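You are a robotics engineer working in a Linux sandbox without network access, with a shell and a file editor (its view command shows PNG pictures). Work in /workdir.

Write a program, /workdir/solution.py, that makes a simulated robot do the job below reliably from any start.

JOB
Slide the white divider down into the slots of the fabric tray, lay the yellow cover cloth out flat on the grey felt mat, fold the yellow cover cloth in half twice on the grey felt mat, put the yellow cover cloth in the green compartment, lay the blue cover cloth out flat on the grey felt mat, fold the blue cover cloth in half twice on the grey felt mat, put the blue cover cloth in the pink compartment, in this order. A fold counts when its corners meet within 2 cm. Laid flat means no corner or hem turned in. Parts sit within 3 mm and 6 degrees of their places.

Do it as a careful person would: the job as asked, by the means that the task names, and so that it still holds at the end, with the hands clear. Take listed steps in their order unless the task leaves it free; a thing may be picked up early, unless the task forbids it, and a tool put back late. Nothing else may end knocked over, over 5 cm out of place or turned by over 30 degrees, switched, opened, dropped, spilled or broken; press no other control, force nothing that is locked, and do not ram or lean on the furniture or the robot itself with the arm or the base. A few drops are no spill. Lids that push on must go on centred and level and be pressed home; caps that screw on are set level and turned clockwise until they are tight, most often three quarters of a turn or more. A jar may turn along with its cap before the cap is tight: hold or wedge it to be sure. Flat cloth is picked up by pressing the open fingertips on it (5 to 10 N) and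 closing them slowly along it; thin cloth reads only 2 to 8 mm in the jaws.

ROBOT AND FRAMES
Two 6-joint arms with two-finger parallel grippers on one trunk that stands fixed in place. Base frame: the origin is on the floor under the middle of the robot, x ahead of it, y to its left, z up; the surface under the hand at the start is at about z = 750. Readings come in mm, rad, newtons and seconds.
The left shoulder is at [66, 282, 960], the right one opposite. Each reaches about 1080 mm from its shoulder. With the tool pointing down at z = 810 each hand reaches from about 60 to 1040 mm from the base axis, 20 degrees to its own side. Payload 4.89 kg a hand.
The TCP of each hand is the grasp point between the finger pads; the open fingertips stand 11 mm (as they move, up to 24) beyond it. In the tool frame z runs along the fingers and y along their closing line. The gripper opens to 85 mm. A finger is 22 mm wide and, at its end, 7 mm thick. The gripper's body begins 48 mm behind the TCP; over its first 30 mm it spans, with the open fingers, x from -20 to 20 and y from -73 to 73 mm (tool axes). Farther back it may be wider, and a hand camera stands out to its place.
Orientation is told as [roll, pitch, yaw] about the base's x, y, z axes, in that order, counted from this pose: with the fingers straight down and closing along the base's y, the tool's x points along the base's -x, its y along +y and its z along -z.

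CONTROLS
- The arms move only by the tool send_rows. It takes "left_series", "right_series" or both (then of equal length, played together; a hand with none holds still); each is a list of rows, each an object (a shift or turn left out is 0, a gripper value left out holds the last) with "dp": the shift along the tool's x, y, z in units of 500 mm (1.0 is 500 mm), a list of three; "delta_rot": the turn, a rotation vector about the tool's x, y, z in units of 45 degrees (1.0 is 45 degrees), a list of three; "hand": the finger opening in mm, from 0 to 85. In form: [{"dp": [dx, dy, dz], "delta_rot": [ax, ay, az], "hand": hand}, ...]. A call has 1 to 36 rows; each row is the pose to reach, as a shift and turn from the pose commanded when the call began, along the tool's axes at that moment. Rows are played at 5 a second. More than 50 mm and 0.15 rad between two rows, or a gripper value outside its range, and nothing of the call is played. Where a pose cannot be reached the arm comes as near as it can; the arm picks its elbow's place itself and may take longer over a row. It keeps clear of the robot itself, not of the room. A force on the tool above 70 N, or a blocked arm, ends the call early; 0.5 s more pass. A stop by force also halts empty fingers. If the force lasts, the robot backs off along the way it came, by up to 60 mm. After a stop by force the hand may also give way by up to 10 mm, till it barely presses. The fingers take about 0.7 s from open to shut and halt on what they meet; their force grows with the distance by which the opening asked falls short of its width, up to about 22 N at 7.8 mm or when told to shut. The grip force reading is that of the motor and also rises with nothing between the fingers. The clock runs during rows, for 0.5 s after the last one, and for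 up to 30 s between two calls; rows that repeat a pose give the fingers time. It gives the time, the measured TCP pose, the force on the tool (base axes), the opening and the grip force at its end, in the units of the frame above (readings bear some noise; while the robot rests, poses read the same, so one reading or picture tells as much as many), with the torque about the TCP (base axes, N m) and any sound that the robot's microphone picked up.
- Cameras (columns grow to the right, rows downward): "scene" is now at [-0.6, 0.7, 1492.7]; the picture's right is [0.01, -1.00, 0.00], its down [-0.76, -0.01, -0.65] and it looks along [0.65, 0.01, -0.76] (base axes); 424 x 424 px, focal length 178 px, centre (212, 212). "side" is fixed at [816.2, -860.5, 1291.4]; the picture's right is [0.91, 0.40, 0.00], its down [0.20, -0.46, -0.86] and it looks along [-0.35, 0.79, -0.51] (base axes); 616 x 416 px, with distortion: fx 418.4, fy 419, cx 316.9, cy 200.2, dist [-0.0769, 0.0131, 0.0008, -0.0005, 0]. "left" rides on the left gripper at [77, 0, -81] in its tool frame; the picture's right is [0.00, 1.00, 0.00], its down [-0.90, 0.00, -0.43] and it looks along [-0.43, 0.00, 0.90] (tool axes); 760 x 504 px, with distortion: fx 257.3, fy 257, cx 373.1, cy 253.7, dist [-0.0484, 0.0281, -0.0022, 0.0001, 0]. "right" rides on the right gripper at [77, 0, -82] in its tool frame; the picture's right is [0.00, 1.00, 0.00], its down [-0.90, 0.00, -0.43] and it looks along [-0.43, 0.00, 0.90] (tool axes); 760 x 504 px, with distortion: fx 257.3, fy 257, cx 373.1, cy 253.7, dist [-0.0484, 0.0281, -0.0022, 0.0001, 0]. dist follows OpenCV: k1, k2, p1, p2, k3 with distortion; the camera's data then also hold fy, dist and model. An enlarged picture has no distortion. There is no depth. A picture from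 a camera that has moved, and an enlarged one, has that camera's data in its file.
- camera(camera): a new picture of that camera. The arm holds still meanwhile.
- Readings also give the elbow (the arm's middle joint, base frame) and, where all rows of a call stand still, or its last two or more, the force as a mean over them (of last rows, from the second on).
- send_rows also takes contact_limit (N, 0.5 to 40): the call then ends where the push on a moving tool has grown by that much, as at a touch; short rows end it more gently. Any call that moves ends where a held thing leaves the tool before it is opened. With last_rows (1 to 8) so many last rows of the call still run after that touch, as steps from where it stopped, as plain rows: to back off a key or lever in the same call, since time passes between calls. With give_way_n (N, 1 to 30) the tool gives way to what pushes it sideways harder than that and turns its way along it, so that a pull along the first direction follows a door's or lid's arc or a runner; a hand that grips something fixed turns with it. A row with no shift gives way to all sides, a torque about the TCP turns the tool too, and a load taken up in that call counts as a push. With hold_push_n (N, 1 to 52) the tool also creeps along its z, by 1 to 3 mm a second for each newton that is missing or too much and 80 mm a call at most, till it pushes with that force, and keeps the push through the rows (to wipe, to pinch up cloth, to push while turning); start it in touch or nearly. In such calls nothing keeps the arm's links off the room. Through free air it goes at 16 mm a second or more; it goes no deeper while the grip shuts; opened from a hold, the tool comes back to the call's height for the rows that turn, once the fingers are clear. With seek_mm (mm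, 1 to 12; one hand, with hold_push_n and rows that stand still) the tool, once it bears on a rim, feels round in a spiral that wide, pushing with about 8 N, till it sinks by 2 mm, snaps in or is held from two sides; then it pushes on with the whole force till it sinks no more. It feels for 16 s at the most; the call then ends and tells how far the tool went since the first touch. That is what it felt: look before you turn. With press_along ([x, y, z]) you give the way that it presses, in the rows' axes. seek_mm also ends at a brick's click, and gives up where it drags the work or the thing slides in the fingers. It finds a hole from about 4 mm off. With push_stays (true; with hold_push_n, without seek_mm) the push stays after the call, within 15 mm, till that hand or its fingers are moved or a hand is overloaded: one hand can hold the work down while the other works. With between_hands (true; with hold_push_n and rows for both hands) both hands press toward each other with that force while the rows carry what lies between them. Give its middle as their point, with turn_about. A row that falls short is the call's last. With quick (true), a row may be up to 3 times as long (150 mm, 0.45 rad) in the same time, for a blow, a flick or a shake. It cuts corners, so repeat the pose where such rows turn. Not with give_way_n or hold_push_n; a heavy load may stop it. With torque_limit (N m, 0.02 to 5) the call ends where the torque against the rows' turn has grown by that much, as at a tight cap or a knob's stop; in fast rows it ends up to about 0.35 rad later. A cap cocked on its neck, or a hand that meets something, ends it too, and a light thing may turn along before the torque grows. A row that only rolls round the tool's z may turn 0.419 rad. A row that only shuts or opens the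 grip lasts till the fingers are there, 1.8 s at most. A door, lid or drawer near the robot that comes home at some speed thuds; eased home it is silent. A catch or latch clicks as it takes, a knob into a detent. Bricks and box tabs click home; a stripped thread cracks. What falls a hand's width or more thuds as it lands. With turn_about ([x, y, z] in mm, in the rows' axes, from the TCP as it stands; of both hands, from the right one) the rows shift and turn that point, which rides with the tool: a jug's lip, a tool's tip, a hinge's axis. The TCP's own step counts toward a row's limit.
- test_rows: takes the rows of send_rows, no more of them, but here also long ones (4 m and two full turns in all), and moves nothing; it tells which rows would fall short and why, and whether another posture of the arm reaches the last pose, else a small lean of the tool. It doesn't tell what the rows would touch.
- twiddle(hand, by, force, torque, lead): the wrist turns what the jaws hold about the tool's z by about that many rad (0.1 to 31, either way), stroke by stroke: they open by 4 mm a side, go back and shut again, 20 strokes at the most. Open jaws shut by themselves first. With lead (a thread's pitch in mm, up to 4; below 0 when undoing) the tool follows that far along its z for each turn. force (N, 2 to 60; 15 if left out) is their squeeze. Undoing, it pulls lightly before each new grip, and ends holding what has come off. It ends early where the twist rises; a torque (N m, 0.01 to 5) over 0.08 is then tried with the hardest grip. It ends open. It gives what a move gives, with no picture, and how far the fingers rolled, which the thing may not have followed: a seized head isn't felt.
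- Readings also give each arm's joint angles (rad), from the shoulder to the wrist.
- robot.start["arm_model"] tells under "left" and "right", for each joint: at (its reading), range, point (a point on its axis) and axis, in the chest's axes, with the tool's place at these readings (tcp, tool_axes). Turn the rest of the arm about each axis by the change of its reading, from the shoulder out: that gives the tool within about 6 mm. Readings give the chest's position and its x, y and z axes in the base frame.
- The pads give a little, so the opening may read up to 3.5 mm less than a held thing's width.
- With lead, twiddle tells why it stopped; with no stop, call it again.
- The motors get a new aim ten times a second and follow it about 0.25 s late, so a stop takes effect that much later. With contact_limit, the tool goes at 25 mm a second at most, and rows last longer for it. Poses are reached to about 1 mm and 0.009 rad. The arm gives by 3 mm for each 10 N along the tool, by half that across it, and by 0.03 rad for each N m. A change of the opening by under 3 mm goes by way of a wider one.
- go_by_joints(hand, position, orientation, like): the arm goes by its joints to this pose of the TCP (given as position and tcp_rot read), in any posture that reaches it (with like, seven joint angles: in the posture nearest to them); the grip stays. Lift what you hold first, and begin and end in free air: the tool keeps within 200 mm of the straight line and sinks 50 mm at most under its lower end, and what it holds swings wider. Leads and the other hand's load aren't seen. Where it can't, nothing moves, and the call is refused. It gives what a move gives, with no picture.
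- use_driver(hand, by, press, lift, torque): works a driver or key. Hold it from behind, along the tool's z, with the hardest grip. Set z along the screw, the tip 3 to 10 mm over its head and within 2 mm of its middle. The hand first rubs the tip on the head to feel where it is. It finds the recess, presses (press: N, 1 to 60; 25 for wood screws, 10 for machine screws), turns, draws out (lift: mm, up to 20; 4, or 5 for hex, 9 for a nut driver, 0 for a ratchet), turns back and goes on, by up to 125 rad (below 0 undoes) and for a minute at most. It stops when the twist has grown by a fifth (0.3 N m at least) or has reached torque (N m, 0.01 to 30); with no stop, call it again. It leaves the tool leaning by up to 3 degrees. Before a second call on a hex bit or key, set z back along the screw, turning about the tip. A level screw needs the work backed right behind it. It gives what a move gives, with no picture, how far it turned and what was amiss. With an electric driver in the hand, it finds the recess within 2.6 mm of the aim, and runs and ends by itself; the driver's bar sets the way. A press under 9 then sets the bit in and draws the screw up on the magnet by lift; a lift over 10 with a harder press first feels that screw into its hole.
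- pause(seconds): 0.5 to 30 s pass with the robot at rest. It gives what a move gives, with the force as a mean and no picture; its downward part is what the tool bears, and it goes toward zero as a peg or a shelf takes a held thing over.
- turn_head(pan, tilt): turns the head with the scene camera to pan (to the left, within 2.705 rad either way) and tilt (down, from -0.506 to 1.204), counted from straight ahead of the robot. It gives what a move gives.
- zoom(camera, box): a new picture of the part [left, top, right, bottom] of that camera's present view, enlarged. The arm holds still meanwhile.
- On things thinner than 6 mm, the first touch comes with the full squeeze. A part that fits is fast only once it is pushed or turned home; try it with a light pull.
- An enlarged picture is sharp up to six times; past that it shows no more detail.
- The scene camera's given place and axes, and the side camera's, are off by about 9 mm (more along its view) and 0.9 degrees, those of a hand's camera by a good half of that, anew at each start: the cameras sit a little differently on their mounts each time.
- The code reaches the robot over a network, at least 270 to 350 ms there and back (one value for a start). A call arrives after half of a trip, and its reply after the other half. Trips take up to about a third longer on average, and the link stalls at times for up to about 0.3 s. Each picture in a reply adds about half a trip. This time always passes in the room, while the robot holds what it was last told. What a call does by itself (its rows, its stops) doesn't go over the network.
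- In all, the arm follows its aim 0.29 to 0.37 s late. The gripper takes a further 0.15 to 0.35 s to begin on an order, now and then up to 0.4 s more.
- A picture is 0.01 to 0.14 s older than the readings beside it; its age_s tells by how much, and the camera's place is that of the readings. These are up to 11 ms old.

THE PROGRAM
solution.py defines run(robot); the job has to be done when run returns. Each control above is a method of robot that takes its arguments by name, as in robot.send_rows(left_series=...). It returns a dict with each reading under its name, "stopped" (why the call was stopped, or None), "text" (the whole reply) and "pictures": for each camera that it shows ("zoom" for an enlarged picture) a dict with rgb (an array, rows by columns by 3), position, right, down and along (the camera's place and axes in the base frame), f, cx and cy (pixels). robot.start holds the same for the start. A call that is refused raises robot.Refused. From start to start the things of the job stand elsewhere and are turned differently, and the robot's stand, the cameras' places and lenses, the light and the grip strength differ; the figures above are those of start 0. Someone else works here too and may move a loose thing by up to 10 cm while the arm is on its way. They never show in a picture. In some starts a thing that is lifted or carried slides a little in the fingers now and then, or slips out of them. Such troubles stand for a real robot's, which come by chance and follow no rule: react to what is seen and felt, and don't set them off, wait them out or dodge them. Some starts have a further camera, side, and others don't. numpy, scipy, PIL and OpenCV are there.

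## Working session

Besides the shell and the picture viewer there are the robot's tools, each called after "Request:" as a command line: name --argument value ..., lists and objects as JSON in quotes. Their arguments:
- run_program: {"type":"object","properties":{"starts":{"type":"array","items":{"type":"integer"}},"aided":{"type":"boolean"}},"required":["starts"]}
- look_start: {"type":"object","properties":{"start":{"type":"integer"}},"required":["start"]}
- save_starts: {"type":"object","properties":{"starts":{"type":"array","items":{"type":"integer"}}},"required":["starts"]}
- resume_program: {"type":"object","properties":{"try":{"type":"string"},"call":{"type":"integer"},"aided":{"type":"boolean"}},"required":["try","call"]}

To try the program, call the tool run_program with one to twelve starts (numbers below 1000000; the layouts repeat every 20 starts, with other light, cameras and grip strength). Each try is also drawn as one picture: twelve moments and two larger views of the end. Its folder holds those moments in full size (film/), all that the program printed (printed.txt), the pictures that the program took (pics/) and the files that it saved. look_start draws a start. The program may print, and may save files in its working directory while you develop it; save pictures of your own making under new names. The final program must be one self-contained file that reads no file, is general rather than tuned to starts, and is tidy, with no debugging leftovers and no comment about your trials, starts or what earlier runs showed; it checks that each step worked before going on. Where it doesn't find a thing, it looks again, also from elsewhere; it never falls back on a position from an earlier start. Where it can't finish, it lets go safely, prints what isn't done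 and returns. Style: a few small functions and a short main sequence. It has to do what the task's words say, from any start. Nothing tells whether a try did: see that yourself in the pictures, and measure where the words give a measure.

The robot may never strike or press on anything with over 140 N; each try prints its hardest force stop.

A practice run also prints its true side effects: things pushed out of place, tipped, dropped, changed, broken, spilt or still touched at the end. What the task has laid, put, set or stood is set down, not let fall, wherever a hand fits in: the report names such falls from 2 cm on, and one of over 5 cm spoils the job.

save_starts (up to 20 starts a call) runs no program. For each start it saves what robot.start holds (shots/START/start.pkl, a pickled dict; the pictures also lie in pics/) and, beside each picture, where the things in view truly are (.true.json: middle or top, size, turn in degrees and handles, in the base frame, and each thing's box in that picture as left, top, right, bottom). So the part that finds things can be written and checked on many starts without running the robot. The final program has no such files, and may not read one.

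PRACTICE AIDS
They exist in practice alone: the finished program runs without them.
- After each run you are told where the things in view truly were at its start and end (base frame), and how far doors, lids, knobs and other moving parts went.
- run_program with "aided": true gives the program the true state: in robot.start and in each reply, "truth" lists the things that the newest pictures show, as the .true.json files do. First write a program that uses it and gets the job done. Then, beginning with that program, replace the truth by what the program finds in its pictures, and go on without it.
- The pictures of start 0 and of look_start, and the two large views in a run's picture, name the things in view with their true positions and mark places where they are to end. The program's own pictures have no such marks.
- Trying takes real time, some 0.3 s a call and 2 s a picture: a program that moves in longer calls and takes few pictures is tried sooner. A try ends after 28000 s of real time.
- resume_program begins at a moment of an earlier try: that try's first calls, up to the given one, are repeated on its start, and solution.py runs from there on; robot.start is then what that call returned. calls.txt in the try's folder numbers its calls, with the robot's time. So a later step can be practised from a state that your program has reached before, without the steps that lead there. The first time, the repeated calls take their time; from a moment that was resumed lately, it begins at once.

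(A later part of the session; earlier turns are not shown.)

```bash
cd /workdir && cat src/40_cloth.py
```

```text
# ---------------------------------------------------------------- seeing a cloth

CLOTH_COLOURS = {"yellow": Colour(55, 18, 0.41, 1.01), "blue": Colour(217, 25, 0.26, 1.01)}
CLOTH_SIDE = 277.0
TUCKED = 7.0
Corner = namedtuple("Corner", "tip inward angle bend index")


def cloth_in(view, colour, region, step=1.0):
    """The outline of the largest patch of that colour and of a cloth's size, a point each millimetre."""
    plan = Plan(view, region, step)
    found = [ring for ring in plan.outlines(plan.mask(CLOTH_COLOURS[colour]), closing=9, opening=3)
             if 9000 < area(ring) and Box.around(ring, 0).size[0] < 1.6 * CLOTH_SIDE]
    if not found:
        return None
    ring = gaussian_filter1d(found[0], 1.0, axis=0, mode="wrap")
    ring = np.vstack([ring, ring[:1]])
    run = np.r_[0, np.cumsum(distance(ring[1:], ring[:-1]))]
    return np.transpose([np.interp(np.arange(0, run[-1]), run, ring[:, k]) for k in (0, 1)])


def find_cloth(eyes, colour, near=None, z=None):
    """The cloth's whole outline, seen from straight above."""
    z = z or eyes.mat.z + 2
    for _ in range(4):
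        if near is None:
            near = eyes.search(lambda view: cloth_in(view, colour, TABLE.sized(560, 1080), 3.0),
                               f"{colour} cloth", eyes.mat.point([0, 300])).mean(0)
        view = eyes.look(near)
        outline = cloth_in(view, colour, square(near, 640, z))
        if outline is not None and view.shows(outline, z):
            return outline
        near = None if outline is None else Box.around(outline, z).centre
    raise Failed(f"the {colour} cloth could not be seen whole")


def side_from(outline, index, way):
    """Direction of the outline as it leaves a point, and how far it strays from a line."""
    points = outline[(index + way * np.arange(5, 36)) % len(outline)]
    centred = points - points.mean(0)
    direction = np.linalg.svd(centred)[2][0]
    direction *= np.sign(direction @ (points[-1] - points[0]))
    return direction, np.std(centred @ across(direction))


def corners_of(outline):
    """The outline's outward corners."""
    ahead, behind = np.roll(outline, -14, 0) - outline, np.roll(outline, 14, 0) - outline
    angles = (bearing(behind.T) - bearing(ahead.T)) % 360
    corners = []
    for index in np.flatnonzero((angles < 145) & (angles == minimum_filter1d(angles, 25, mode="wrap"))):
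        (first, bend_a), (second, bend_b) = (side_from(outline, index, way) for way in (1, -1))
        angle = (bearing(second) - bearing(first)) % 360
        if angle < 150:
            inward = heading(bearing(first) + angle / 2)
            corners.append(Corner(outline[index] - inward, inward, angle, max(bend_a, bend_b), index))
    return corners


def trueness(corner):
    """Near 1 for what looks like one of the cloth's own corners lying free."""
    width = 22 if corner.angle > 88 else 60
    return np.exp(-((corner.angle - 88) / width) ** 2 - (corner.bend / 3.0) ** 2)


def meeting_point(first, second):
    """Where the straight lines through two sets of points meet."""
    normals = [np.linalg.svd(points - points.mean(0), full_matrices=False)[2][1] for points in (first, second)]
    return np.linalg.solve(normals, [normal @ points.mean(0) for normal, points in zip(normals, (first, second))])


def quad_of(outline):
    """The four places where a spread cloth's edges would meet if its corners lay flat, anticlockwise."""
    count = len(outline)
    tips = [distance(outline, corner).argmin() for corner in Box.around(outline, 0).corners]
    return np.array([meeting_point(*(outline[(tip + way * np.arange(45, 150)) % count] for way in (1, -1)))
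                     for tip in tips])


def shortfalls(outline, corners):
    """How far the outline stays from each of these corners."""
    return distance(corners[:, None], outline).min(1)


def openness(outline):
    return area(outline) / CLOTH_SIDE ** 2


def lies_flat(outline, mat):
    """Whether the outline is the cloth's full square, with all four corners out, wholly on the mat."""
    if not 0.97 < openness(outline) < 1.06 or mat.outside(outline).max() > -3:
        return False
    quad = quad_of(outline)
    return distance(quad, np.roll(quad, 1, 0)).min() > CLOTH_SIDE - 7 and shortfalls(outline, quad).max() < TUCKED


# ---------------------------------------------------------------- pinching

CORNER_PINCHES = ((16.0, 60.0), (21.0, 62.0), (26.0, 60.0))
TOP_LAYER_PINCH = (42.0, 36.0)
THICK_GRIP = 3.6
RELEASE_HEIGHT = 25.0
HAND_PARTS = np.array([[0, 0, 52], [0, 45, 28], [0, -45, 28], [88, 0, 32], [-45, 0, 25]], float)


def level_of(xy, mat, tray):
    """The height of a cloth that lies at this place."""
    return FLOOR_Z + 12 if tray.outside(xy) < 0 else mat.z + 2 if mat.outside(xy) < 0 else TABLE.z + 1


def clear_of_walls(pose, tray):
    return (tray.outside(footprint(pose)).min() > 12
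            or any(floor_of(tray, name).outside(footprint(pose)).max() < -10 for name in FLOOR_PLACES))


def hands_clear(poses):
    """Whether two upright hands in these poses, with their cameras, keep apart."""
    left, right = (pose.pos[:2] + HAND_PARTS[:, :2] @ tool_axes(pose.angles)[:2, :2].T for pose in poses.values())
    return (distance(left[:, None], right) - HAND_PARTS[:, 2:] - HAND_PARTS[:, 2]).min() > 10


def corner_pose(corner, mat, tray, near_yaw, pinch_size):
    """Open fingers to both sides of the corner, set deeper if the mat's edge would lie between them."""
    depth, opening = pinch_size
    angles = aim(wrap(bearing(corner.inward), 180, near_yaw))
    poses = [tips_at(xy, level_of(xy, mat, tray) + 2, angles, width)
             for deeper, width in ((0, opening), (6, 0.75 * opening), (14, 0.7 * opening), (22, 0.7 * opening))
             for xy in [corner.tip + (depth + deeper) * corner.inward]]
    return next((pose for pose in poses if abs(np.sign(mat.outside(footprint(pose))).sum()) == 4), poses[0])


def gather(arms, poses, final=0.0):
    """Presses the open fingertips on the cloth at these poses and shuts them slowly."""
    arms.move(raised(poses, 80))
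    arms.move_exactly(raised(poses, 25), 1.5)
    arms.move(poses, speed=100)
    down = -tool_axes(next(iter(poses.values())).angles)[2]
    for _ in range(3):
        widest = max(arms.opening(hand) for hand in poses)
        shares = [1, 1, 1, *np.arange(widest - 10, 19, -10) / widest, 0, 0]
        rows = {hand: [arms.commanded[hand]._replace(grip=np.clip(share * arms.opening(hand), final, 85))
                       for share in shares] for hand in poses}
        if not arms.play(rows, hold_push_n=7.5, press_along=down.tolist()):
            return


def pinch(arms, poses, lift=45.0):
    """Pinches the cloth up at these poses and lifts it a little."""
    gather(arms, poses)
    arms.move({hand: pose.shifted(lift * UP)._replace(grip=0) for hand, pose in poses.items()}, speed=100, rest=2)
    if not all(map(arms.holds, poses)):
        raise Mishap("a pinch did not take")


def draw_out(arms, mat, hand, turn=0.0):
    """Lets the cloth hang from one hand and trails it across the mat; gives the place where it was let go."""
    way = unit([1.0, -OUTWARD[hand]])
    now = arms.commanded[hand]
    angles = aim(np.clip(now.angles[2] + turn, -YAW_LIMIT, YAW_LIMIT))
    end = tips_at(mat.centre + 170 * way, mat.z + RELEASE_HEIGHT, angles)
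    top = end.shifted(xyz(-385 * way, 365))
    arms.move({hand: Pose(xyz(now.pos + 0.2 * (top.pos - now.pos), max(now.pos[2], mat.z + 220)))},
              {hand: top, other(hand): parked(other(hand))}, rest=4)
    arms.move({hand: end}, speed=120, rest=1)
    arms.let_go([hand])
    return end.pos[:2]


def set_down(arms, mat):
    """Lays down whatever cloth the hands still hold and takes them clear."""
    holding = [hand for hand in HANDS if arms.holds(hand)]
    height = max((arms.pose(hand).pos[2] - tip_reach(0) - mat.z for hand in holding), default=0)
    kept = holding[:1] if height > 70 else []
    if 25 < height <= 70:
        arms.move(raised({hand: arms.commanded[hand] for hand in holding}, 25 - height), speed=100)
    arms.let_go([hand for hand in HANDS if hand not in kept])
    for hand in kept:
        arms.move({other(hand): parked(other(hand))})
        draw_out(arms, mat, hand)
    arms.park()


# ---------------------------------------------------------------- laying a cloth flat

BEFORE_TABLE = 50.0
Grip = namedtuple("Grip", "place doubtful")


def draw(arms, mat, tray, corners, pinch_size):
    """Draws the cloth out by the first corner within reach."""
    for corner in corners:
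        for hand in (hand_for(corner.tip), other(hand_for(corner.tip))):
            turn = wrap(-45 * OUTWARD[hand] - bearing(-corner.inward))
            start = {hand: corner_pose(corner, mat, tray, np.clip(-turn / 2, -45, 45), pinch_size)}
            if clear_of_walls(start[hand], tray) and arms.can_reach(raised(start, 100), start):
                pinch(arms, start)
                doubtful = arms.opening(hand) > THICK_GRIP or pinch_size == TOP_LAYER_PINCH
                return [Grip(draw_out(arms, mat, hand, turn), doubtful)]
    raise Failed("no corner of the cloth is within reach")


def abreast(mat, x, gap, height, angles):
    return {hand: tips_at((x, mat.centre[1] + OUTWARD[hand] * gap / 2), mat.z + height, angles[hand]) for hand in HANDS}


def swing(starts, ends, steps=4):
    """Stages on which the hands rise and circle each other at a steady distance."""
    (middle, line), (goal, _) = (((poses["left"].pos + poses["right"].pos) / 2, poses["left"].pos - poses["right"].pos)
                                 for poses in (starts, ends))
    turn, gap = wrap(90 - bearing(line)), np.linalg.norm(line[:2]) - 8
    return [{hand: Pose(xyz(middle[:2] + t * (goal - middle)[:2]
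                            + OUTWARD[hand] * gap / 2 * heading(bearing(line) + t * turn),
                            middle[2] + np.sqrt(t) * (goal - middle)[2]), starts[hand].angles + aim(t * turn), 0)
             for hand in HANDS} for t in np.linspace(0, 1, steps + 1)[1:]]


def plan_spread(arms, eyes, tray, left, right, pinch_size):
    """How the hands can take these corners: their poses and their way up to before the table; or None."""
    turn = wrap(90 - bearing(left.tip - right.tip))
    starts = {hand: corner_pose(corner, eyes.mat, tray, -turn / 2, pinch_size)
              for hand, corner in zip(HANDS, (left, right))}
    tops = abreast(eyes.mat, eyes.brink - BEFORE_TABLE, 0, CLOTH_SIDE + 20, {hand: aim() for hand in HANDS})
    rise = swing(starts, tops, 2 if abs(turn) < 25 else 4)
    if (abs(turn) < 105 and hands_clear(starts) and all(clear_of_walls(pose, tray) for pose in starts.values())
            and arms.can_reach(raised(starts, 80), starts, *rise)):
        return starts, rise
    return None


def stretch(arms):
    """Parts the hands until the cloth between them is nearly taut; gives their distance."""
    start = dict(arms.commanded)
    steps = np.arange(2.5, max(340 - distance(start["left"].pos, start["right"].pos), 10) / 2, 2.5)
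    arms.play({hand: [start[hand].shifted([0, OUTWARD[hand] * step, 0]) for step in steps] for hand in HANDS},
              contact_limit=1.5)
    return distance(arms.commanded["left"].pos, arms.commanded["right"].pos)


def spread(arms, eyes, starts, rise):
    """Hangs the cloth by two corners before the table and draws it over the table's edge onto the mat."""
    pinch(arms, starts)
    thick = {hand: arms.opening(hand) > THICK_GRIP for hand in HANDS}
    arms.move(*rise, rest=3)
    gap, angles = stretch(arms) - 6, {hand: pose.angles for hand, pose in rise[-1].items()}
    places = np.linspace(eyes.brink - BEFORE_TABLE, eyes.mat.centre[0] + CLOTH_SIDE / 2 - 10, 4)
    knots = np.c_[places, [110, 100, 72, RELEASE_HEIGHT]]
    arms.move(abreast(eyes.mat, places[0], gap, knots[0, 1], angles))
    arms.follow([abreast(eyes.mat, x, gap, height, angles) for x, height in through(knots, np.ptp(places) / 20)])
    grips = [Grip(arms.commanded[hand].pos[:2], thick[hand] or not 230 < gap < 290) for hand in HANDS]
    arms.let_go(HANDS)
    return grips


def edge_odds(outline, a, b):
    """The log odds that the outline from corner a on to corner b is one of the cloth's own edges."""
    span, length = distance(a.tip, b.tip), (b.index - a.index) % len(outline)
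    if not 150 < span < 1.1 * CLOTH_SIDE or length > len(outline) / 2:
        return -np.inf
    aside = np.roll(outline, -a.index, 0)[12:length - 12] @ across(unit(b.tip - a.tip))
    run = np.linspace(-1, 1, len(aside))
    roughness = np.std(aside - np.polyval(np.polyfit(run, aside, 2), run))
    return (2.8 * np.exp(-((length - CLOTH_SIDE) / 45) ** 2) + 2.0 * np.exp(-roughness / 1.5)
            - 0.5 * max(span - CLOTH_SIDE - 3, 0) + np.sort([trueness(a), trueness(b)]) @ [0.8, 2.0] - 5)


def pairs_to_take(outline, corners, grips, chance):
    """Pairs of corners for the left and the right hand, the most promising first.

    The table's edge opens what is tucked under, so a tuck that has come over it unopened is turned over.
    """
    quad = quad_of(outline) if openness(outline) > 0.84 else None
    turn_over = quad is not None and quad[shortfalls(outline, quad).argmax(), 0] < quad[:, 0].mean()
    ranked = []
    for a, b in itertools.permutations(corners, 2):
        again = [grip.doubtful for grip in grips if distance([a.tip, b.tip], grip.place).min() < 50]
        odds = edge_odds(outline, a, b) - 0.5 * sum(again) - 1.5 * (len(again) > 1) + 0.4 * chance.random()
        ranked += [(odds, b, a), (odds + (0.8 if turn_over else -0.3), a, b)]
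    return [pair for odds, *pair in sorted(ranked, key=lambda entry: -entry[0]) if odds > -4]


def unfold(arms, eyes, tray, outline, grips, chance, pinch_size, afresh):
    """Spreads the cloth by two corners if it can, else draws it out by one; gives where it was let go."""
    corners, middle = corners_of(outline), outline.mean(0)
    arms.park()
    if not afresh and eyes.mat.outside(middle) < 0 and openness(outline) > 0.3:
        for pair in pairs_to_take(outline, corners, grips, chance):
            plan = plan_spread(arms, eyes, tray, *pair, pinch_size)
            if plan:
                return spread(arms, eyes, *plan)
    corners.sort(key=lambda corner: 0.7 * any(grip.doubtful and distance(corner.tip, grip.place) < 50 for grip in grips)
                 - trueness(corner) - 0.1 * chance.random())
    anywhere = [Corner(middle - pinch_size[0] * heading(yaw), heading(yaw), 180, 0, 0) for yaw in (0, 90)]
    return draw(arms, eyes.mat, tray, corners + anywhere, pinch_size)


def squared(quad, mat):
    """The corners of the fully spread cloth, on the mat, that lie nearest to these."""
    spokes = (quad - quad.mean(0)) @ [1, 1j]
    yaw = np.degrees(np.angle(spokes @ (-1j) ** np.arange(4)))
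    corners = mat.local(quad.mean(0) + (CLOTH_SIDE + 3) / np.sqrt(2) * heading(yaw + 90 * np.arange(4)).T)
    room = mat.size / 2 - 12
    return mat.point(corners - np.maximum(corners.max(0) - room, 0) - np.minimum(corners.min(0) + room, 0))


def rub(arms, starts, ends):
    """Presses the shut fingertips on the cloth and drags it from the starts to the ends."""
    length = max(distance(starts[hand].pos, ends[hand].pos) for hand in starts)
    arms.play({hand: [pose.shifted(share * (ends[hand].pos - pose.pos)) for share in (0, 0, 0, *eased(length / 6), 1)]
               for hand, pose in starts.items()}, hold_push_n=3.5)


def smooth(arms, mat, outline):
    """Presses the corners down, two at a time, and strokes them outward."""
    quad = quad_of(outline)
    tips, goals = outline[distance(quad[:, None], outline).argmin(1)], squared(quad, mat)
    ways = [unit(quad.mean(0) - corner) for corner in quad]
    for pair in np.argsort(quad[:, 0]).reshape(2, 2):
        starts, ends = ({hand: tips_at(places[i] + 11 * ways[i], mat.z + 4, aim(wrap(bearing(ways[i]), 180)))
                         for hand, i in zip(HANDS, pair[np.argsort(-quad[pair, 1])])} for places in (tips, goals))
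        arms.move(raised(starts, 50))
        arms.move(starts, speed=70)
        rub(arms, starts, ends)
        arms.move(raised(arms.commanded, 55))


def worth_smoothing(outline, mat, done):
    """Whether strokes may flatten the cloth after so many rounds of them; they do not open tucked tips."""
    if openness(outline) < (0.9 if done else 0.84) or mat.outside(outline).max() > 8 or done > 3:
        return False
    quad = quad_of(outline)
    settled = quad if done else quad[np.argsort(quad[:, 0])[:2]]
    return shortfalls(outline, settled).max() < 2 * TUCKED - 1


def lay_flat(arms, eyes, tray, colour, near, folded):
    """Works on the cloth until it is seen to lie flat on the mat; gives its outline."""
    mat, chance = eyes.mat, np.random.default_rng(int(arms.readings["time"]))
    grips, history, smoothed, misses = [], [], 0, 0
    while arms.in_time():
        outline = find_cloth(eyes, colour, near)
        share, near = openness(outline), outline.mean(0)
        if lies_flat(outline, mat):
            return outline
        try:
            if worth_smoothing(outline, mat, smoothed):
                smoothed += 1
                smooth(arms, mat, outline)
                continue
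            history.append(share)
            afresh = share < 0.8 and len(history) > 3 and max(history[-3:]) < max(history[:-3]) + 0.08
            top_only = share < 0.6 and (folded or afresh and chance.random() < 0.5)
            history, smoothed = [] if afresh else history, 0
            grips = unfold(arms, eyes, tray, outline, grips, chance,
                           TOP_LAYER_PINCH if top_only else CORNER_PINCHES[misses % 3], afresh or top_only)
            near, folded, misses = mat.centre, False, max(misses - 1, 0)
        except Mishap:
            set_down(arms, mat)
            misses += 1
    raise Failed(f"the time ran out before the {colour} cloth was put away")
```

```bash
cd /workdir && for s in 28 30 37 38 39 41 44; do echo "=== $s"; grep -v "^ *[0-9]* *SEEN.*open=0\.[0-8]" runs/119_start$s/log.txt | cut -c1-260 | tail -42; done | head -330
```

```text
=== 28
   55 #28 STAND [727.3,-491.8] -39.1 [89.5,39.6] true [[727.0, -492.0, 779.0], -39.0]
   73 #36 OFFSET [-0.0,0.5] w 4.9
   94 #47 SLID False [1.1,2.2,51.3] [-0.6, 0.1, 0.2]
  102 #49 ONMAT z 809.2 w 4.9
  114 #55 OFFSET [-0.0,0.2] w 5.0
  121 #58 SLID True [-0.3,0.9,2.5] [-0.1, 0.6, 0.9]
  128 #62 TRAY [632.8,-314.0] 0.33 mat [625.2,-14.8] 752.3 true [633.0, -314.0, 770.0]
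  136 #66 HOME True
  144 #70 SEEN v1 yellow after start A=0.26 | open 0.27 top 800
  165 #77 PINCH draw l[571,207]y-41o42 w2.8 g6
  186 #83 SEEN v2 yellow after draw A=0.36 | open 0.35 top 807
  211 #91 PINCH draw l[613,105]y107o60 w2.6 g11
  234 #97 SEEN v3 yellow after draw A=0.56 | open 0.56 top 785
  239 #99 PAIR [652,93] [754,-155] turn -22 keep
  258 #105 PINCH spread l[645,79]y62o60 w8.4 g35 r[744,-143]y-49o60 w2.7 g12
  266 #107 STRETCH 277 w 8.2 2.6
  283 #113 SEEN v4 yellow after spread A=0.73 | open 0.72 top 784
  288 #115 PAIR [770,-133] [516,-67] turn 105 keep
  308 #121 PINCH spread l[762,-119]y-62o60 w3.4 g10 r[530,-60]y27o60 w2.4 g13
  316 #123 STRETCH 258 w 3.4 2.4
  337 #129 SEEN v5 yellow after spread A=0.88 sh[2,6,1,1] [260,259,246,273] | open 0.88 top 781 err[14,33,1,5] z[1,4,1,8]
  364 #139 SEEN v6 yellow after iron A=0.91 sh[2,2,0,8] [260,248,276,281] | open 0.91 top 772 err[27,2,3,22] z[2,1,5,1]
  390 #149 SEEN v7 yellow after iron A=0.91 sh[2,2,1,6] [251,247,278,282] | open 0.92 top 772 err[28,1,2,25] z[3,1,4,1]
  417 #159 SEEN v8 yellow after iron A=0.91 sh[2,1,1,5] [251,247,276,283] | open 0.92 top 771 err[29,1,2,25] z[3,1,4,1]
  444 #169 SEEN v9 yellow after iron A=0.92 sh[1,1,1,7] [256,247,277,285] | open 0.92 top 771 err[28,2,1,25] z[2,1,4,1]
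  448 #171 PAIR [779,-147] [505,-112] turn 97 keep
  469 #177 PINCH spread l[769,-135]y-50o60 w2.5 g5 r[518,-102]y37o60 w2.2 g13
  477 #179 STRETCH 265 w 2.5 2.2
  498 #185 SEEN v10 yellow after spread A=0.97 sh[1,0,7,4] [269,270,279,278] | open 0.99 top 767 err[1,1,12,3] z[3,2,12,1]
  523 #195 SEEN v11 yellow after iron A=1.00 sh[1,0,3,2] [275,277,278,278] | open 1.0 top 760 err[1,1,6,2] z[1,2,6,1]
  523 #195 FLAT
  543 #201 PINCH fold1 l[752,-12]y4o40 w2.4 g15 r[504,-30]y4o40 w2.8 g8
  563 #208 SEEN v12 yellow after fold1 A=0.51 box[277,140] around[282,142] short[1,4,0,1] dent-3 | open 0.51 top 767 GAPS [5,9] [[-141,61,-2],[-136,68,1],[137,63,5],[139,68,6]]
  563 #208 RESULT fold1 True
  563 #208 OVERHANG 17
  578 #212 CLAMP w 1.6 2.1 yaw 0.3
  583 #214 BELOW [-4,-6]
  600 #220 SEEN v13 yellow after fold2 A=0.26 box[142,142] around[145,143] short[3,1,3,2] dent-10 | open 0.27 top 774 SPREAD 125 flat125 [[29,21,10],[-72,-52,14],[16,14,12],[28,18,8]]
  600 #220 RESULT fold2 True
  605 #222 TRAY [632.7,-313.9] 0.33 mat [625.2,-14.8] 752.3 true [633.0, -314.0, 770.0]
  605 #222 GIVEUP ur, outline, floor_of(tray, compartment)) |     ~~~~~~~^^^^^^^^^^^^^^^^^^^^^^^^^^^^^^^^^^^^^^^^^^^^^^^^^^^^^^^^^^^^^^^^ |   File "solution.py", line 1362, in retried |     return step(arms, eyes, colour, outline, *more) |   File "solution.py"
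  615 #225 END
=== 30
  123 #58 PINCH draw l[571,208]y-40o42 w2.2 g25
  143 #64 SEEN v2 yellow after draw A=0.36 | open 0.37 top 812
  148 #66 PAIR [546,-15] [773,-155] turn -58 over
  167 #72 PINCH spread l[562,-12]y10o60 w3.7 g3 r[760,-146]y-34o60 w2.6 g4
  175 #74 STRETCH 279 w 3.7 2.6
  191 #80 SEEN v3 yellow after spread A=0.67 | open 0.66 top 784
  196 #82 PAIR [576,-36] [781,-162] turn -59 over
  216 #88 PINCH spread l[592,-32]y15o60 w3.0 g3 r[778,-140]y99o45 w10.4 g25
  224 #90 STRETCH 233 w 3.0 10.4
  242 #96 SEEN v4 yellow after spread A=0.75 | open 0.74 top 785
  246 #98 PAIR [527,72] [791,106] turn -97 keep
  266 #104 PINCH spread l[539,63]y-38o60 w2.4 g7 r[778,88]y55o45 w3.7 g6
  273 #106 STRETCH 241 w 2.4 3.7
  291 #112 SEEN v5 yellow after spread A=0.90 sh[3,1,3,8] [262,243,265,280] | open 0.92 top 774 err[9,4,2,7] z[19,1,1,1]
  317 #122 SEEN v6 yellow after iron A=0.97 sh[2,1,1,5] [272,261,274,280] | open 0.97 top 770 err[13,4,1,4] z[11,1,1,1]
  342 #132 SEEN v7 yellow after iron A=0.98 sh[1,2,5,3] [267,274,279,276] | open 0.97 top 769 err[4,1,4,9] z[1,1,1,9]
  366 #142 SEEN v8 yellow after iron A=0.99 sh[3,1,1,4] [275,269,275,279] | open 0.98 top 769 err[9,4,1,3] z[8,1,1,1]
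  390 #152 SEEN v9 yellow after iron A=0.99 sh[3,0,1,4] [275,269,275,279] | open 1.0 top 768 err[8,4,1,3] z[7,1,1,1]
  395 #154 PAIR [762,111] [485,112] turn 90 over
  414 #160 PINCH spread l[751,100]y44o60 w2.1 g25 r[496,101]y-44o60 w2.2 g24
  421 #162 STRETCH 255 w 1.8 2.2
  439 #168 SEEN v10 yellow after spread A=0.99 sh[0,7,0,1] [275,271,272,277] | open 0.97 top 775 err[6,18,2,2] z[15,21,3,3]
  465 #178 SEEN v11 yellow after iron A=0.98 sh[3,9,1,1] [268,276,277,278] | open 0.98 top 772 err[2,16,2,1] z[2,18,3,3]
  489 #188 SEEN v12 yellow after iron A=1.00 sh[1,5,1,1] [278,279,274,275] | open 1.0 top 765 err[2,7,2,0] z[7,10,3,4]
  489 #188 FLAT
  508 #194 PINCH fold1 l[779,-13]y3o40 w2.8 g6 r[530,-28]y3o40 w2.7 g4
  528 #201 SEEN v13 yellow after fold1 A=0.50 box[272,140] around[283,142] short[6,0,0,1] dent-5 | open 0.49 top 768 GAPS [8,15] [[-140,70,-8],[-137,64,-12],[130,64,14],[138,62,1]]
  528 #201 RESULT fold1 True
  528 #201 OVERHANG 13
  542 #205 CLAMP w 2.3 2.4 yaw 0.6
  548 #207 BELOW [-3,4]
  565 #213 SEEN v14 yellow after fold2 A=0.26 box[139,141] around[146,145] short[1,2,3,4] dent-3 | open 0.26 top 774 SPREAD 18 flat14 [[7,-2,17],[0,2,12],[-6,4,5],[0,-4,20]]
  565 #213 RESULT fold2 True
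  569 #215 TRAY [632.6,-314.8] 0.24 mat [624.9,-14.7] 752.7 true [633.0, -315.0, 770.0]
  589 #222 PINCH stow r[537,-90]y43o56 w3.4 g25
  602 #229 PINCH stow l[544,27]y-47o56 w2.9 g25
  631 #238 SEEN v15 yellow after stow A=0.22 box[143,119] around[147,136] short[1,7,3,4] dent-17 | open 0.23 top 789 SPREAD 23 flat17 [[5,-2,22],[-4,8,16],[7,-6,8],[-8,0,24]]
  631 #238 STOWED out 5 centre [-5,-11]
  631 #238 RESULT stow True
  639 #242 SEEN v16 blue after start A=0.33 | open 0.35 top 803
  643 #243 GIVEUP  |                    TOP_LAYER_PINCH if top_only else CORNER_PINCHES[misses % 3], afresh or top_only) |   File "solution.py", line 1073, in unfold |     return draw(arms, eyes.mat, tray, corners + anywhere, pinch_size) |   File "solution.py"
  650 #246 END
=== 37
  128 #66 TRAY [633.4,-314.9] 0.38 mat [625.4,-14.9] 752.3 true [634.0, -315.0, 770.0]
  137 #70 HOME True
  144 #74 SEEN v1 blue after start A=0.33 | open 0.35 top 803
  169 #82 PINCH draw l[802,371]y85o60 w7.3 g20
  192 #88 SEEN v2 blue after draw A=0.46 | open 0.45 top 788
  214 #96 PINCH draw l[487,72]y-43o60 w2.0 g30
  239 #102 SEEN v3 blue after draw A=0.50 | open 0.5 top 791
  263 #110 PINCH draw l[536,124]y116o60 w3.0 g5
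  286 #116 SEEN v4 blue after draw A=0.50 | open 0.5 top 786
  291 #118 PAIR [613,93] [751,-139] turn -31 keep
  308 #124 PINCH spread l[604,80]y56o60 w3.4 g30 r[738,-129]y-39o60 w1.3 g30
  316 #126 STRETCH 281 w 3.4 1.0
  332 #132 SEEN v5 blue after spread A=0.67 | open 0.67 top 788
  336 #134 PAIR [641,193] [531,-59] turn 24 over
  355 #140 MISHAP spread a pinch did not take w 0.0 2.0
  369 #146 SEEN v6 blue after spread A=0.63 | open 0.64 top 777
  373 #148 PAIR [533,-45] [769,-128] turn -71 over
  388 #153 PINCH spread l[553,-41]y11o62 w2.3 g30 r[758,-110]y121o62 w9.1 g25
  395 #155 STRETCH 227 w 2.3 2.3
  414 #161 SEEN v7 blue after spread A=0.90 sh[6,2,5,7] [244,244,275,283] | open 0.9 top 775 err[21,4,4,13] z[7,1,1,11]
  440 #171 SEEN v8 blue after iron A=0.99 sh[0,1,2,3] [277,274,277,275] | open 0.99 top 767 err[1,3,2,4] z[3,1,1,3]
  440 #171 FLAT
  460 #177 PINCH fold1 l[760,-29]y-9o40 w2.9 g4 r[514,10]y-9o40 w2.8 g10
  479 #184 SEEN v9 blue after fold1 A=0.49 box[276,138] around[281,142] short[2,6,0,1] dent-5 | open 0.51 top 770 GAPS [7,11] [[-140,58,-7],[-135,68,-9],[135,60,6],[140,65,8]]
  479 #184 RESULT fold1 True
  479 #184 OVERHANG 18
  494 #188 CLAMP w 1.8 2.4 yaw 1.3
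  499 #190 BELOW [-4,-5]
  516 #196 SEEN v10 blue after fold2 A=0.27 box[145,143] around[149,146] short[0,4,3,3] dent-9 | open 0.27 top 774 SPREAD 24 flat23 [[-8,-6,17],[-8,0,17],[13,4,12],[4,2,8]]
  516 #196 RESULT fold2 True
  520 #198 TRAY [633.7,-314.7] 0.36 mat [625.4,-14.9] 752.3 true [634.0, -315.0, 770.0]
  542 #204 PINCH stow r[530,-95]y44o56 w3.1 g13
  559 #211 PINCH stow l[535,24]y-46o56 w3.2 g12
  587 #220 SEEN v11 blue after stow A=0.24 box[137,139] around[149,145] short[1,5,13,4] dent-56 | open 0.26 top 789 SPREAD 59 flat58 [[-30,18,13],[-9,0,22],[20,-5,17],[20,-12,19]]
  587 #220 STOWED out 5 centre [-9,-7]
  587 #220 RESULT stow True
  595 #224 SEEN v12 yellow after start A=0.27 | open 0.29 top 800
  616 #232 PINCH draw l[594,208]y-26o42 w2.4 g5
  636 #238 SEEN v13 yellow after draw A=0.36 | open 0.36 top 801
  640 #240 PAIR [658,61] [750,-153] turn -23 keep
  640 #240 GIVEUP es, tray, outline, grips, chance, |                    TOP_LAYER_PINCH if top_only else CORNER_PINCHES[misses % 3], afresh or top_only) |   File "solution.py", line 1069, in unfold |     return spread(arms, eyes, *plan) |   File "solution.py"
  647 #243 END
=== 38
  171 #75 STRETCH 283 w 3.2 1.9
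  188 #81 SEEN v3 yellow after spread A=0.72 | open 0.72 top 774
  192 #83 PAIR [736,202] [580,-23] turn 35 over
  213 #90 !! stopped in row 4 (left hand): the held thing left the tool; the commanded pose is now the measured one w=0.2,3.3
  213 #90 MISHAP spread a grip was lost w 0.2 3.3
  225 #95 SEEN v4 yellow after spread A=0.67 | open 0.68 top 774
  230 #97 PAIR [742,207] [583,-19] turn 35 over
  249 #103 PINCH spread l[744,187]y-84o62 w2.1 g26 r[603,-11]y22o62 w3.7 g4
  256 #105 STRETCH 242 w 2.1 3.7
  274 #111 SEEN v5 yellow after spread A=0.83 sh[3,4,2,5] [203,264,279,278] | open 0.82 top 783 err[38,15,1,5] z[16,23,4,1]
  279 #113 PAIR [531,87] [587,-186] turn -12 over
  298 #119 PINCH spread l[544,77]y-37o60 w6.7 g16 r[594,-172]y65o60 w2.6 g4
  304 #121 STRETCH 264 w 6.7 2.6
  323 #127 SEEN v6 yellow after spread A=0.98 sh[2,4,1,4] [270,276,279,277] | open 0.99 top 769 err[2,2,1,11] z[2,1,3,15]
  323 #127 FLAT
  342 #133 PINCH fold1 l[779,-8]y6o40 w3.0 g6 r[530,-33]y6o40 w3.1 g6
  362 #140 SEEN v7 yellow after fold1 A=0.50 box[279,139] around[284,142] short[4,5,1,1] dent-5 | open 0.49 top 768 GAPS [5,9] [[-141,61,-7],[-138,68,-3],[135,64,1],[137,67,4]]
  362 #140 RESULT fold1 True
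  362 #140 OVERHANG 16
  377 #144 CLAMP w 2.1 2.2 yaw 0.1
  383 #146 BELOW [-5,3]
  400 #152 SEEN v8 yellow after fold2 A=0.26 box[143,140] around[147,144] short[2,3,3,5] dent-3 | open 0.26 top 773 SPREAD 13 flat6 [[-2,-2,17],[1,0,13],[2,2,6],[-1,0,5]]
  400 #152 RESULT fold2 True
  404 #154 TRAY [633.6,-315.1] -0.02 mat [625.6,-15.1] 752.7 true [633.0, -315.0, 770.0]
  421 #160 PINCH stow r[537,-96]y45o56 w7.7 g17
  438 #167 PINCH stow l[540,22]y-45o56 w2.4 g10
  467 #176 SEEN v9 yellow after stow A=0.24 box[138,135] around[142,140] short[1,9,2,4] dent-9 | open 0.25 top 780 SPREAD 27 flat21 [[-3,3,26],[4,3,23],[2,7,24],[-2,-14,8]]
  467 #176 STOWED out 3 centre [-5,9]
  467 #176 RESULT stow True
  475 #180 SEEN v10 blue after start A=0.33 | open 0.35 top 803
  498 #188 PINCH draw l[802,372]y85o60 w2.7 g6
  521 #194 SEEN v11 blue after draw A=0.35 | open 0.36 top 804
  526 #196 PAIR [623,62] [762,-147] turn -34 keep
  545 #202 PINCH spread l[618,47]y71o60 w2.8 g7 r[748,-139]y-29o60 w2.7 g4
  553 #204 STRETCH 255 w 2.8 2.7
  569 #210 SEEN v12 blue after spread A=0.78 | open 0.78 top 789
  574 #212 PAIR [511,-75] [771,-155] turn -73 over
  594 #218 PINCH spread l[525,-67]y28o60 w2.6 g4 r[761,-142]y-53o60 w1.8 g26
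  601 #220 STRETCH 254 w 2.6 1.8
  617 #226 SEEN v13 blue after spread A=0.88 sh[5,4,1,5] [250,277,250,268] | open 0.87 top 778 err[4,4,21,34] z[1,1,24,7]
  617 #226 GIVEUP centre if attempt else None, folded=attempt > 0) |   File "solution.py", line 1496, in w |     r = fn(*a, **k) |   File "solution.py", line 1127, in lay_flat |     smooth(arms, mat, outline) |     ~~~~~~^^^^^^^^^^^^^^^^^^^^ |   File "solution
  627 #229 END
=== 39
  202 #99 DIVIDER [622.9,-42.5] 0.0 [170.0,45.0] true {'centre': [622.0, -42.0, 756.0], 'yaw': 0.0, 'size': [174.0, 5.0, 46.0]}
  220 #105 STRADDLE left 66.12 w 46.0
  237 #111 HANDED w 4.6
  243 #113 ONMAT z 807.5 w 4.6
  256 #119 OFFSET [-0.0,0.5] w 4.7
  264 #123 SLID True [-0.8,1.1,0.5] [0.9, -0.5, 1.8]
  270 #127 TRAY [633.9,-314.0] 0.27 mat [626.1,-15.0] 752.8 true [633.0, -314.0, 770.0]
  279 #131 HOME True
  287 #135 SEEN v3 blue after start A=0.33 | open 0.35 top 803
  310 #142 PINCH draw l[802,371]y85o60 w2.8 g12
  332 #148 SEEN v4 blue after draw A=0.43 | open 0.43 top 803
  337 #150 PAIR [552,137] [586,-88] turn -8 over
  356 #156 PINCH spread l[560,123]y-61o60 w3.2 g3 r[594,-74]y59o60 w3.6 g26
  362 #158 STRETCH 212 w 2.4 3.6
  381 #164 SEEN v5 blue after spread A=0.53 | open 0.5 top 800
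  385 #166 PAIR [576,-23] [659,-184] turn -27 over
  404 #171 PINCH spread l[592,-27]y-14o60 w2.9 g6 r[667,-170]y58o60 w1.6 g26
  413 #173 STRETCH 230 w 2.9 1.6
  431 #179 SEEN v6 blue after spread A=0.86 sh[2,2,17,1] [212,276,279,263] | open 0.86 top 784 err[5,3,16,47] z[6,8,1,6]
  436 #181 PAIR [826,109] [555,127] turn 94 over
  457 #187 PINCH spread l[815,98]y-135o60 w2.9 g3 r[565,114]y-52o60 w2.1 g3
  465 #189 STRETCH 266 w 2.9 1.7
  483 #195 SEEN v7 blue after spread A=0.97 sh[3,2,4,2] [269,266,278,278] | open 0.98 top 770 err[8,3,5,7] z[16,5,8,16]
  510 #205 SEEN v8 blue after iron A=0.99 sh[2,2,1,0] [275,280,273,279] | open 1.0 top 762 err[2,3,3,2] z[4,6,7,4]
  510 #205 FLAT
  529 #211 PINCH fold1 l[770,-18]y-5o40 w2.9 g4 r[525,6]y-5o40 w2.6 g5
  549 #218 SEEN v9 blue after fold1 A=0.49 box[276,138] around[282,140] short[1,1,2,4] dent-3 | open 0.49 top 771 GAPS [7,18] [[-140,69,0],[-133,62,-15],[136,63,1],[138,67,7]]
  549 #218 RESULT fold1 True
  549 #218 OVERHANG 14
  564 #222 CLAMP w 2.7 2.3 yaw 0.5
  569 #224 BELOW [-11,-2]
  586 #230 SEEN v10 blue after fold2 A=0.26 box[142,141] around[145,142] short[4,2,3,3] dent-3 | open 0.26 top 771 SPREAD 18 flat10 [[2,4,8],[0,2,5],[-2,-5,21],[0,-1,10]]
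  586 #230 RESULT fold2 True
  591 #232 TRAY [633.8,-313.8] 0.27 mat [626.1,-15.0] 752.8 true [633.0, -314.0, 770.0]
  611 #240 PINCH stow r[533,-95]y45o56 w2.9 g26
  625 #247 PINCH stow l[536,23]y-45o56 w4.1 g26
  654 #256 SEEN v11 blue after stow A=0.24 box[137,134] around[141,139] short[3,5,0,1] dent-5 | open 0.26 top 783 SPREAD 38 flat34 [[11,2,16],[17,-6,9],[-16,2,26],[-13,2,11]]
  654 #256 STOWED out -10 centre [0,3]
  654 #256 RESULT stow True
  662 #260 SEEN v12 yellow after start A=0.26 | open 0.27 top 800
  667 #261 GIVEUP  |                    TOP_LAYER_PINCH if top_only else CORNER_PINCHES[misses % 3], afresh or top_only) |   File "solution.py", line 1073, in unfold |     return draw(arms, eyes.mat, tray, corners + anywhere, pinch_size) |   File "solution.py"
  673 #264 END
=== 41
   46 #24 TRAY [633.1,-315.0] -0.01 mat [624.9,-15.0] 752.4 true [633.0, -315.0, 770.0]
   53 #28 STAND [688.5,-492.2] -10.4 [88.9,39.6] true [[688.0, -492.0, 779.0], -10.0]
   70 #35 OFFSET [-0.0,-1.0] w 4.6
   76 #38 SLID True [-0.3,-0.2,1.4] [0.2, -0.2, 2.0]
   82 #42 TRAY [632.4,-315.1] -0.1 mat [624.9,-15.0] 752.4 true [633.0, -315.0, 770.0]
   91 #46 HOME True
   98 #50 SEEN v1 blue after start A=0.33 | open 0.35 top 803
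  120 #57 PINCH draw l[801,371]y85o60 w2.5 g6
  143 #63 SEEN v2 blue after draw A=0.59 | open 0.59 top 787
  148 #65 PAIR [534,-30] [763,-152] turn -62 over
  168 #71 PINCH spread l[548,-24]y23o60 w3.1 g40 r[753,-139]y-53o60 w1.9 g40
  175 #73 STRETCH 246 w 3.1 1.9
  191 #79 SEEN v3 blue after spread A=0.65 | open 0.64 top 799
  196 #81 PAIR [814,112] [755,-146] turn 13 keep
  215 #87 PINCH spread l[789,96]y33o42 w7.6 g31 r[755,-130]y-88o60 w2.0 g10
  222 #89 STRETCH 245 w 7.6 2.0
  239 #95 SEEN v4 blue after spread A=0.61 | open 0.61 top 801
  243 #97 PAIR [768,-131] [544,-75] turn 104 keep
  272 #103 PINCH spread l[760,-117]y-59o60 w3.7 g12 r[558,-66]y33o60 w2.8 g17
  280 #105 STRETCH 222 w 3.1 2.4
  300 #111 SEEN v5 blue after spread A=0.80 | open 0.79 top 780
  304 #113 PAIR [765,-126] [495,-128] turn 90 keep
  326 #119 PINCH spread l[754,-114]y-48o60 w2.0 g9 r[506,-116]y-133o60 w2.8 g10
  333 #121 STRETCH 247 w 2.0 2.8
  350 #127 SEEN v6 blue after spread A=0.89 sh[1,1,6,4] [251,240,263,281] | open 0.89 top 787 err[16,9,7,5] z[16,1,7,5]
  376 #137 SEEN v7 blue after iron A=1.00 sh[2,1,2,6] [276,276,276,274] | open 1.0 top 763 err[2,3,3,11] z[1,7,4,1]
  376 #137 FLAT
  395 #143 PINCH fold1 l[771,-30]y4o40 w2.5 g17 r[521,-46]y4o40 w2.3 g15
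  415 #150 SEEN v8 blue after fold1 A=0.50 box[277,138] around[282,141] short[2,1,1,4] dent-4 | open 0.51 top 770 GAPS [15,16] [[-138,59,-9],[-137,69,3],[125,59,7],[138,67,8]]
  415 #150 RESULT fold1 True
  415 #150 OVERHANG 14
  429 #154 CLAMP w 2.6 2.1 yaw -1.5
  434 #156 BELOW [-12,-15]
  442 #160 !! left hand out of reach, approached as far as the arm can: row 1 (row 1: joint 3 at its end (1 is at the shoulder); short w=40.3,40.1
  442 #160 MISHAP fold_again a pose was out of reach w 40.3 40.1
  442 #160 RESULT fold2 False
  446 #162 !! left hand out of reach, approached as far as the arm can: row 1 (row 1: joint 3 at its end (1 is at the shoulder); short w=30.1,30.0
  449 #164 !! left hand out of reach, approached as far as the arm can: row 1 (row 1: joint 3 at its end (1 is at the shoulder); short w=30.1,30.0
  449 #164 GIVEUP ) |     ~~~~~~~~~^^^^^^^^^^^^^^^^^^^^^^^^^^^^^^^^^^^^^^^^^^^^ |   File "solution.py", line 210, in move |     return self.play({hand: path + path[-1:] * rest for hand, path in paths.items()}, **options) |            ~~~~~~~~~^^^^^^^^^^^^^^^^^
  452 #166 !! left hand out of reach, approached as far as the arm can: row 1 (row 1: joint 3 at its end (1 is at the shoulder); short w=30.1,30.0
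  452 #166 END
=== 44
  171 #73 PINCH spread l[552,-22]y11o60 w3.1 g3 r[749,-151]y91o60 w7.9 g19
  179 #75 STRETCH 264 w 3.1 2.1
  197 #81 SEEN v3 yellow after spread A=0.61 | open 0.59 top 795
  202 #83 PAIR [573,-46] [776,-171] turn -58 over
  222 #90 PINCH spread l[588,-42]y15o60 w2.0 g21 r[783,-150]y72o45 w1.6 g16
  230 #92 STRETCH 244 w 2.0 1.6
  248 #98 SEEN v4 yellow after spread A=0.78 | open 0.77 top 784
  253 #100 PAIR [539,53] [800,112] turn -103 keep
  274 #107 PINCH spread l[552,44]y-34o60 w3.1 g6 r[782,79]y61o42 w2.8 g20
  281 #109 STRETCH 229 w 2.7 2.8
  299 #115 SEEN v5 yellow after spread A=0.89 sh[1,2,2,5] [267,248,243,278] | open 0.89 top 782 err[9,14,1,5] z[17,20,1,1]
  326 #125 SEEN v6 yellow after iron A=0.98 sh[3,1,3,2] [276,274,278,271] | open 0.99 top 767 err[7,1,3,9] z[2,1,1,13]
  326 #125 FLAT
  345 #131 PINCH fold1 l[765,-16]y5o40 w3.0 g6 r[519,-38]y5o40 w2.7 g2
  365 #138 SEEN v7 yellow after fold1 A=0.49 box[272,140] around[280,143] short[4,5,2,1] dent-5 | open 0.51 top 768 GAPS [6,7] [[-137,68,-8],[-135,63,-11],[138,64,6],[139,59,1]]
  365 #138 RESULT fold1 True
  365 #138 OVERHANG 15
  380 #142 CLAMP w 2.8 2.4 yaw 0.4
  385 #144 BELOW [0,-3]
  402 #150 SEEN v8 yellow after fold2 A=0.26 box[142,139] around[144,141] short[3,4,2,3] dent-3 | open 0.27 top 771 SPREAD 10 flat4 [[0,-2,5],[2,2,10],[-1,2,14],[-1,-2,15]]
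  402 #150 RESULT fold2 True
  407 #152 TRAY [632.2,-315.2] 0.23 mat [624.7,-15.3] 752.6 true [633.0, -315.0, 770.0]
  429 #159 PINCH stow r[534,-93]y44o56 w4.6 g5
  447 #166 PINCH stow l[539,25]y-46o56 w4.3 g8
  476 #175 SEEN v9 yellow after stow A=0.26 box[146,143] around[150,148] short[1,13,10,3] dent-12 | open 0.28 top 784 SPREAD 51 flat48 [[24,-8,8],[13,-2,16],[-16,5,24],[-22,5,27]]
  476 #175 STOWED out 4 centre [8,11]
  476 #175 RESULT stow True
  484 #179 SEEN v10 blue after start A=0.33 | open 0.35 top 803
  510 #187 PINCH draw l[791,198]y-110o60 w3.0 g22
  531 #193 SEEN v11 blue after draw A=0.46 | open 0.46 top 784
  536 #195 PAIR [564,173] [569,-90] turn -1 over
  555 #201 PINCH spread l[558,152]y76o45 w2.1 g20 r[580,-78]y49o60 w2.8 g4
  562 #203 STRETCH 254 w 2.1 2.8
  580 #209 SEEN v12 blue after spread A=0.72 | open 0.71 top 790
  584 #210 NOPLAN [532,21] [630,-232] hands/walls
  584 #211 PAIR [752,110] [532,21] turn 68 over
  604 #217 PINCH spread l[742,98]y49o60 w3.9 g21 r[547,15]y-23o60 w2.2 g21
  610 #219 STRETCH 216 w 3.9 2.2
  629 #225 SEEN v13 blue after spread A=0.67 | open 0.67 top 787
  634 #227 PAIR [771,-127] [525,-111] turn 94 keep
  634 #227 GIVEUP es, tray, outline, grips, chance, |                    TOP_LAYER_PINCH if top_only else CORNER_PINCHES[misses % 3], afresh or top_only) |   File "solution.py", line 1069, in unfold |     return spread(arms, eyes, *plan) |   File "solution.py"
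  640 #230 END
```

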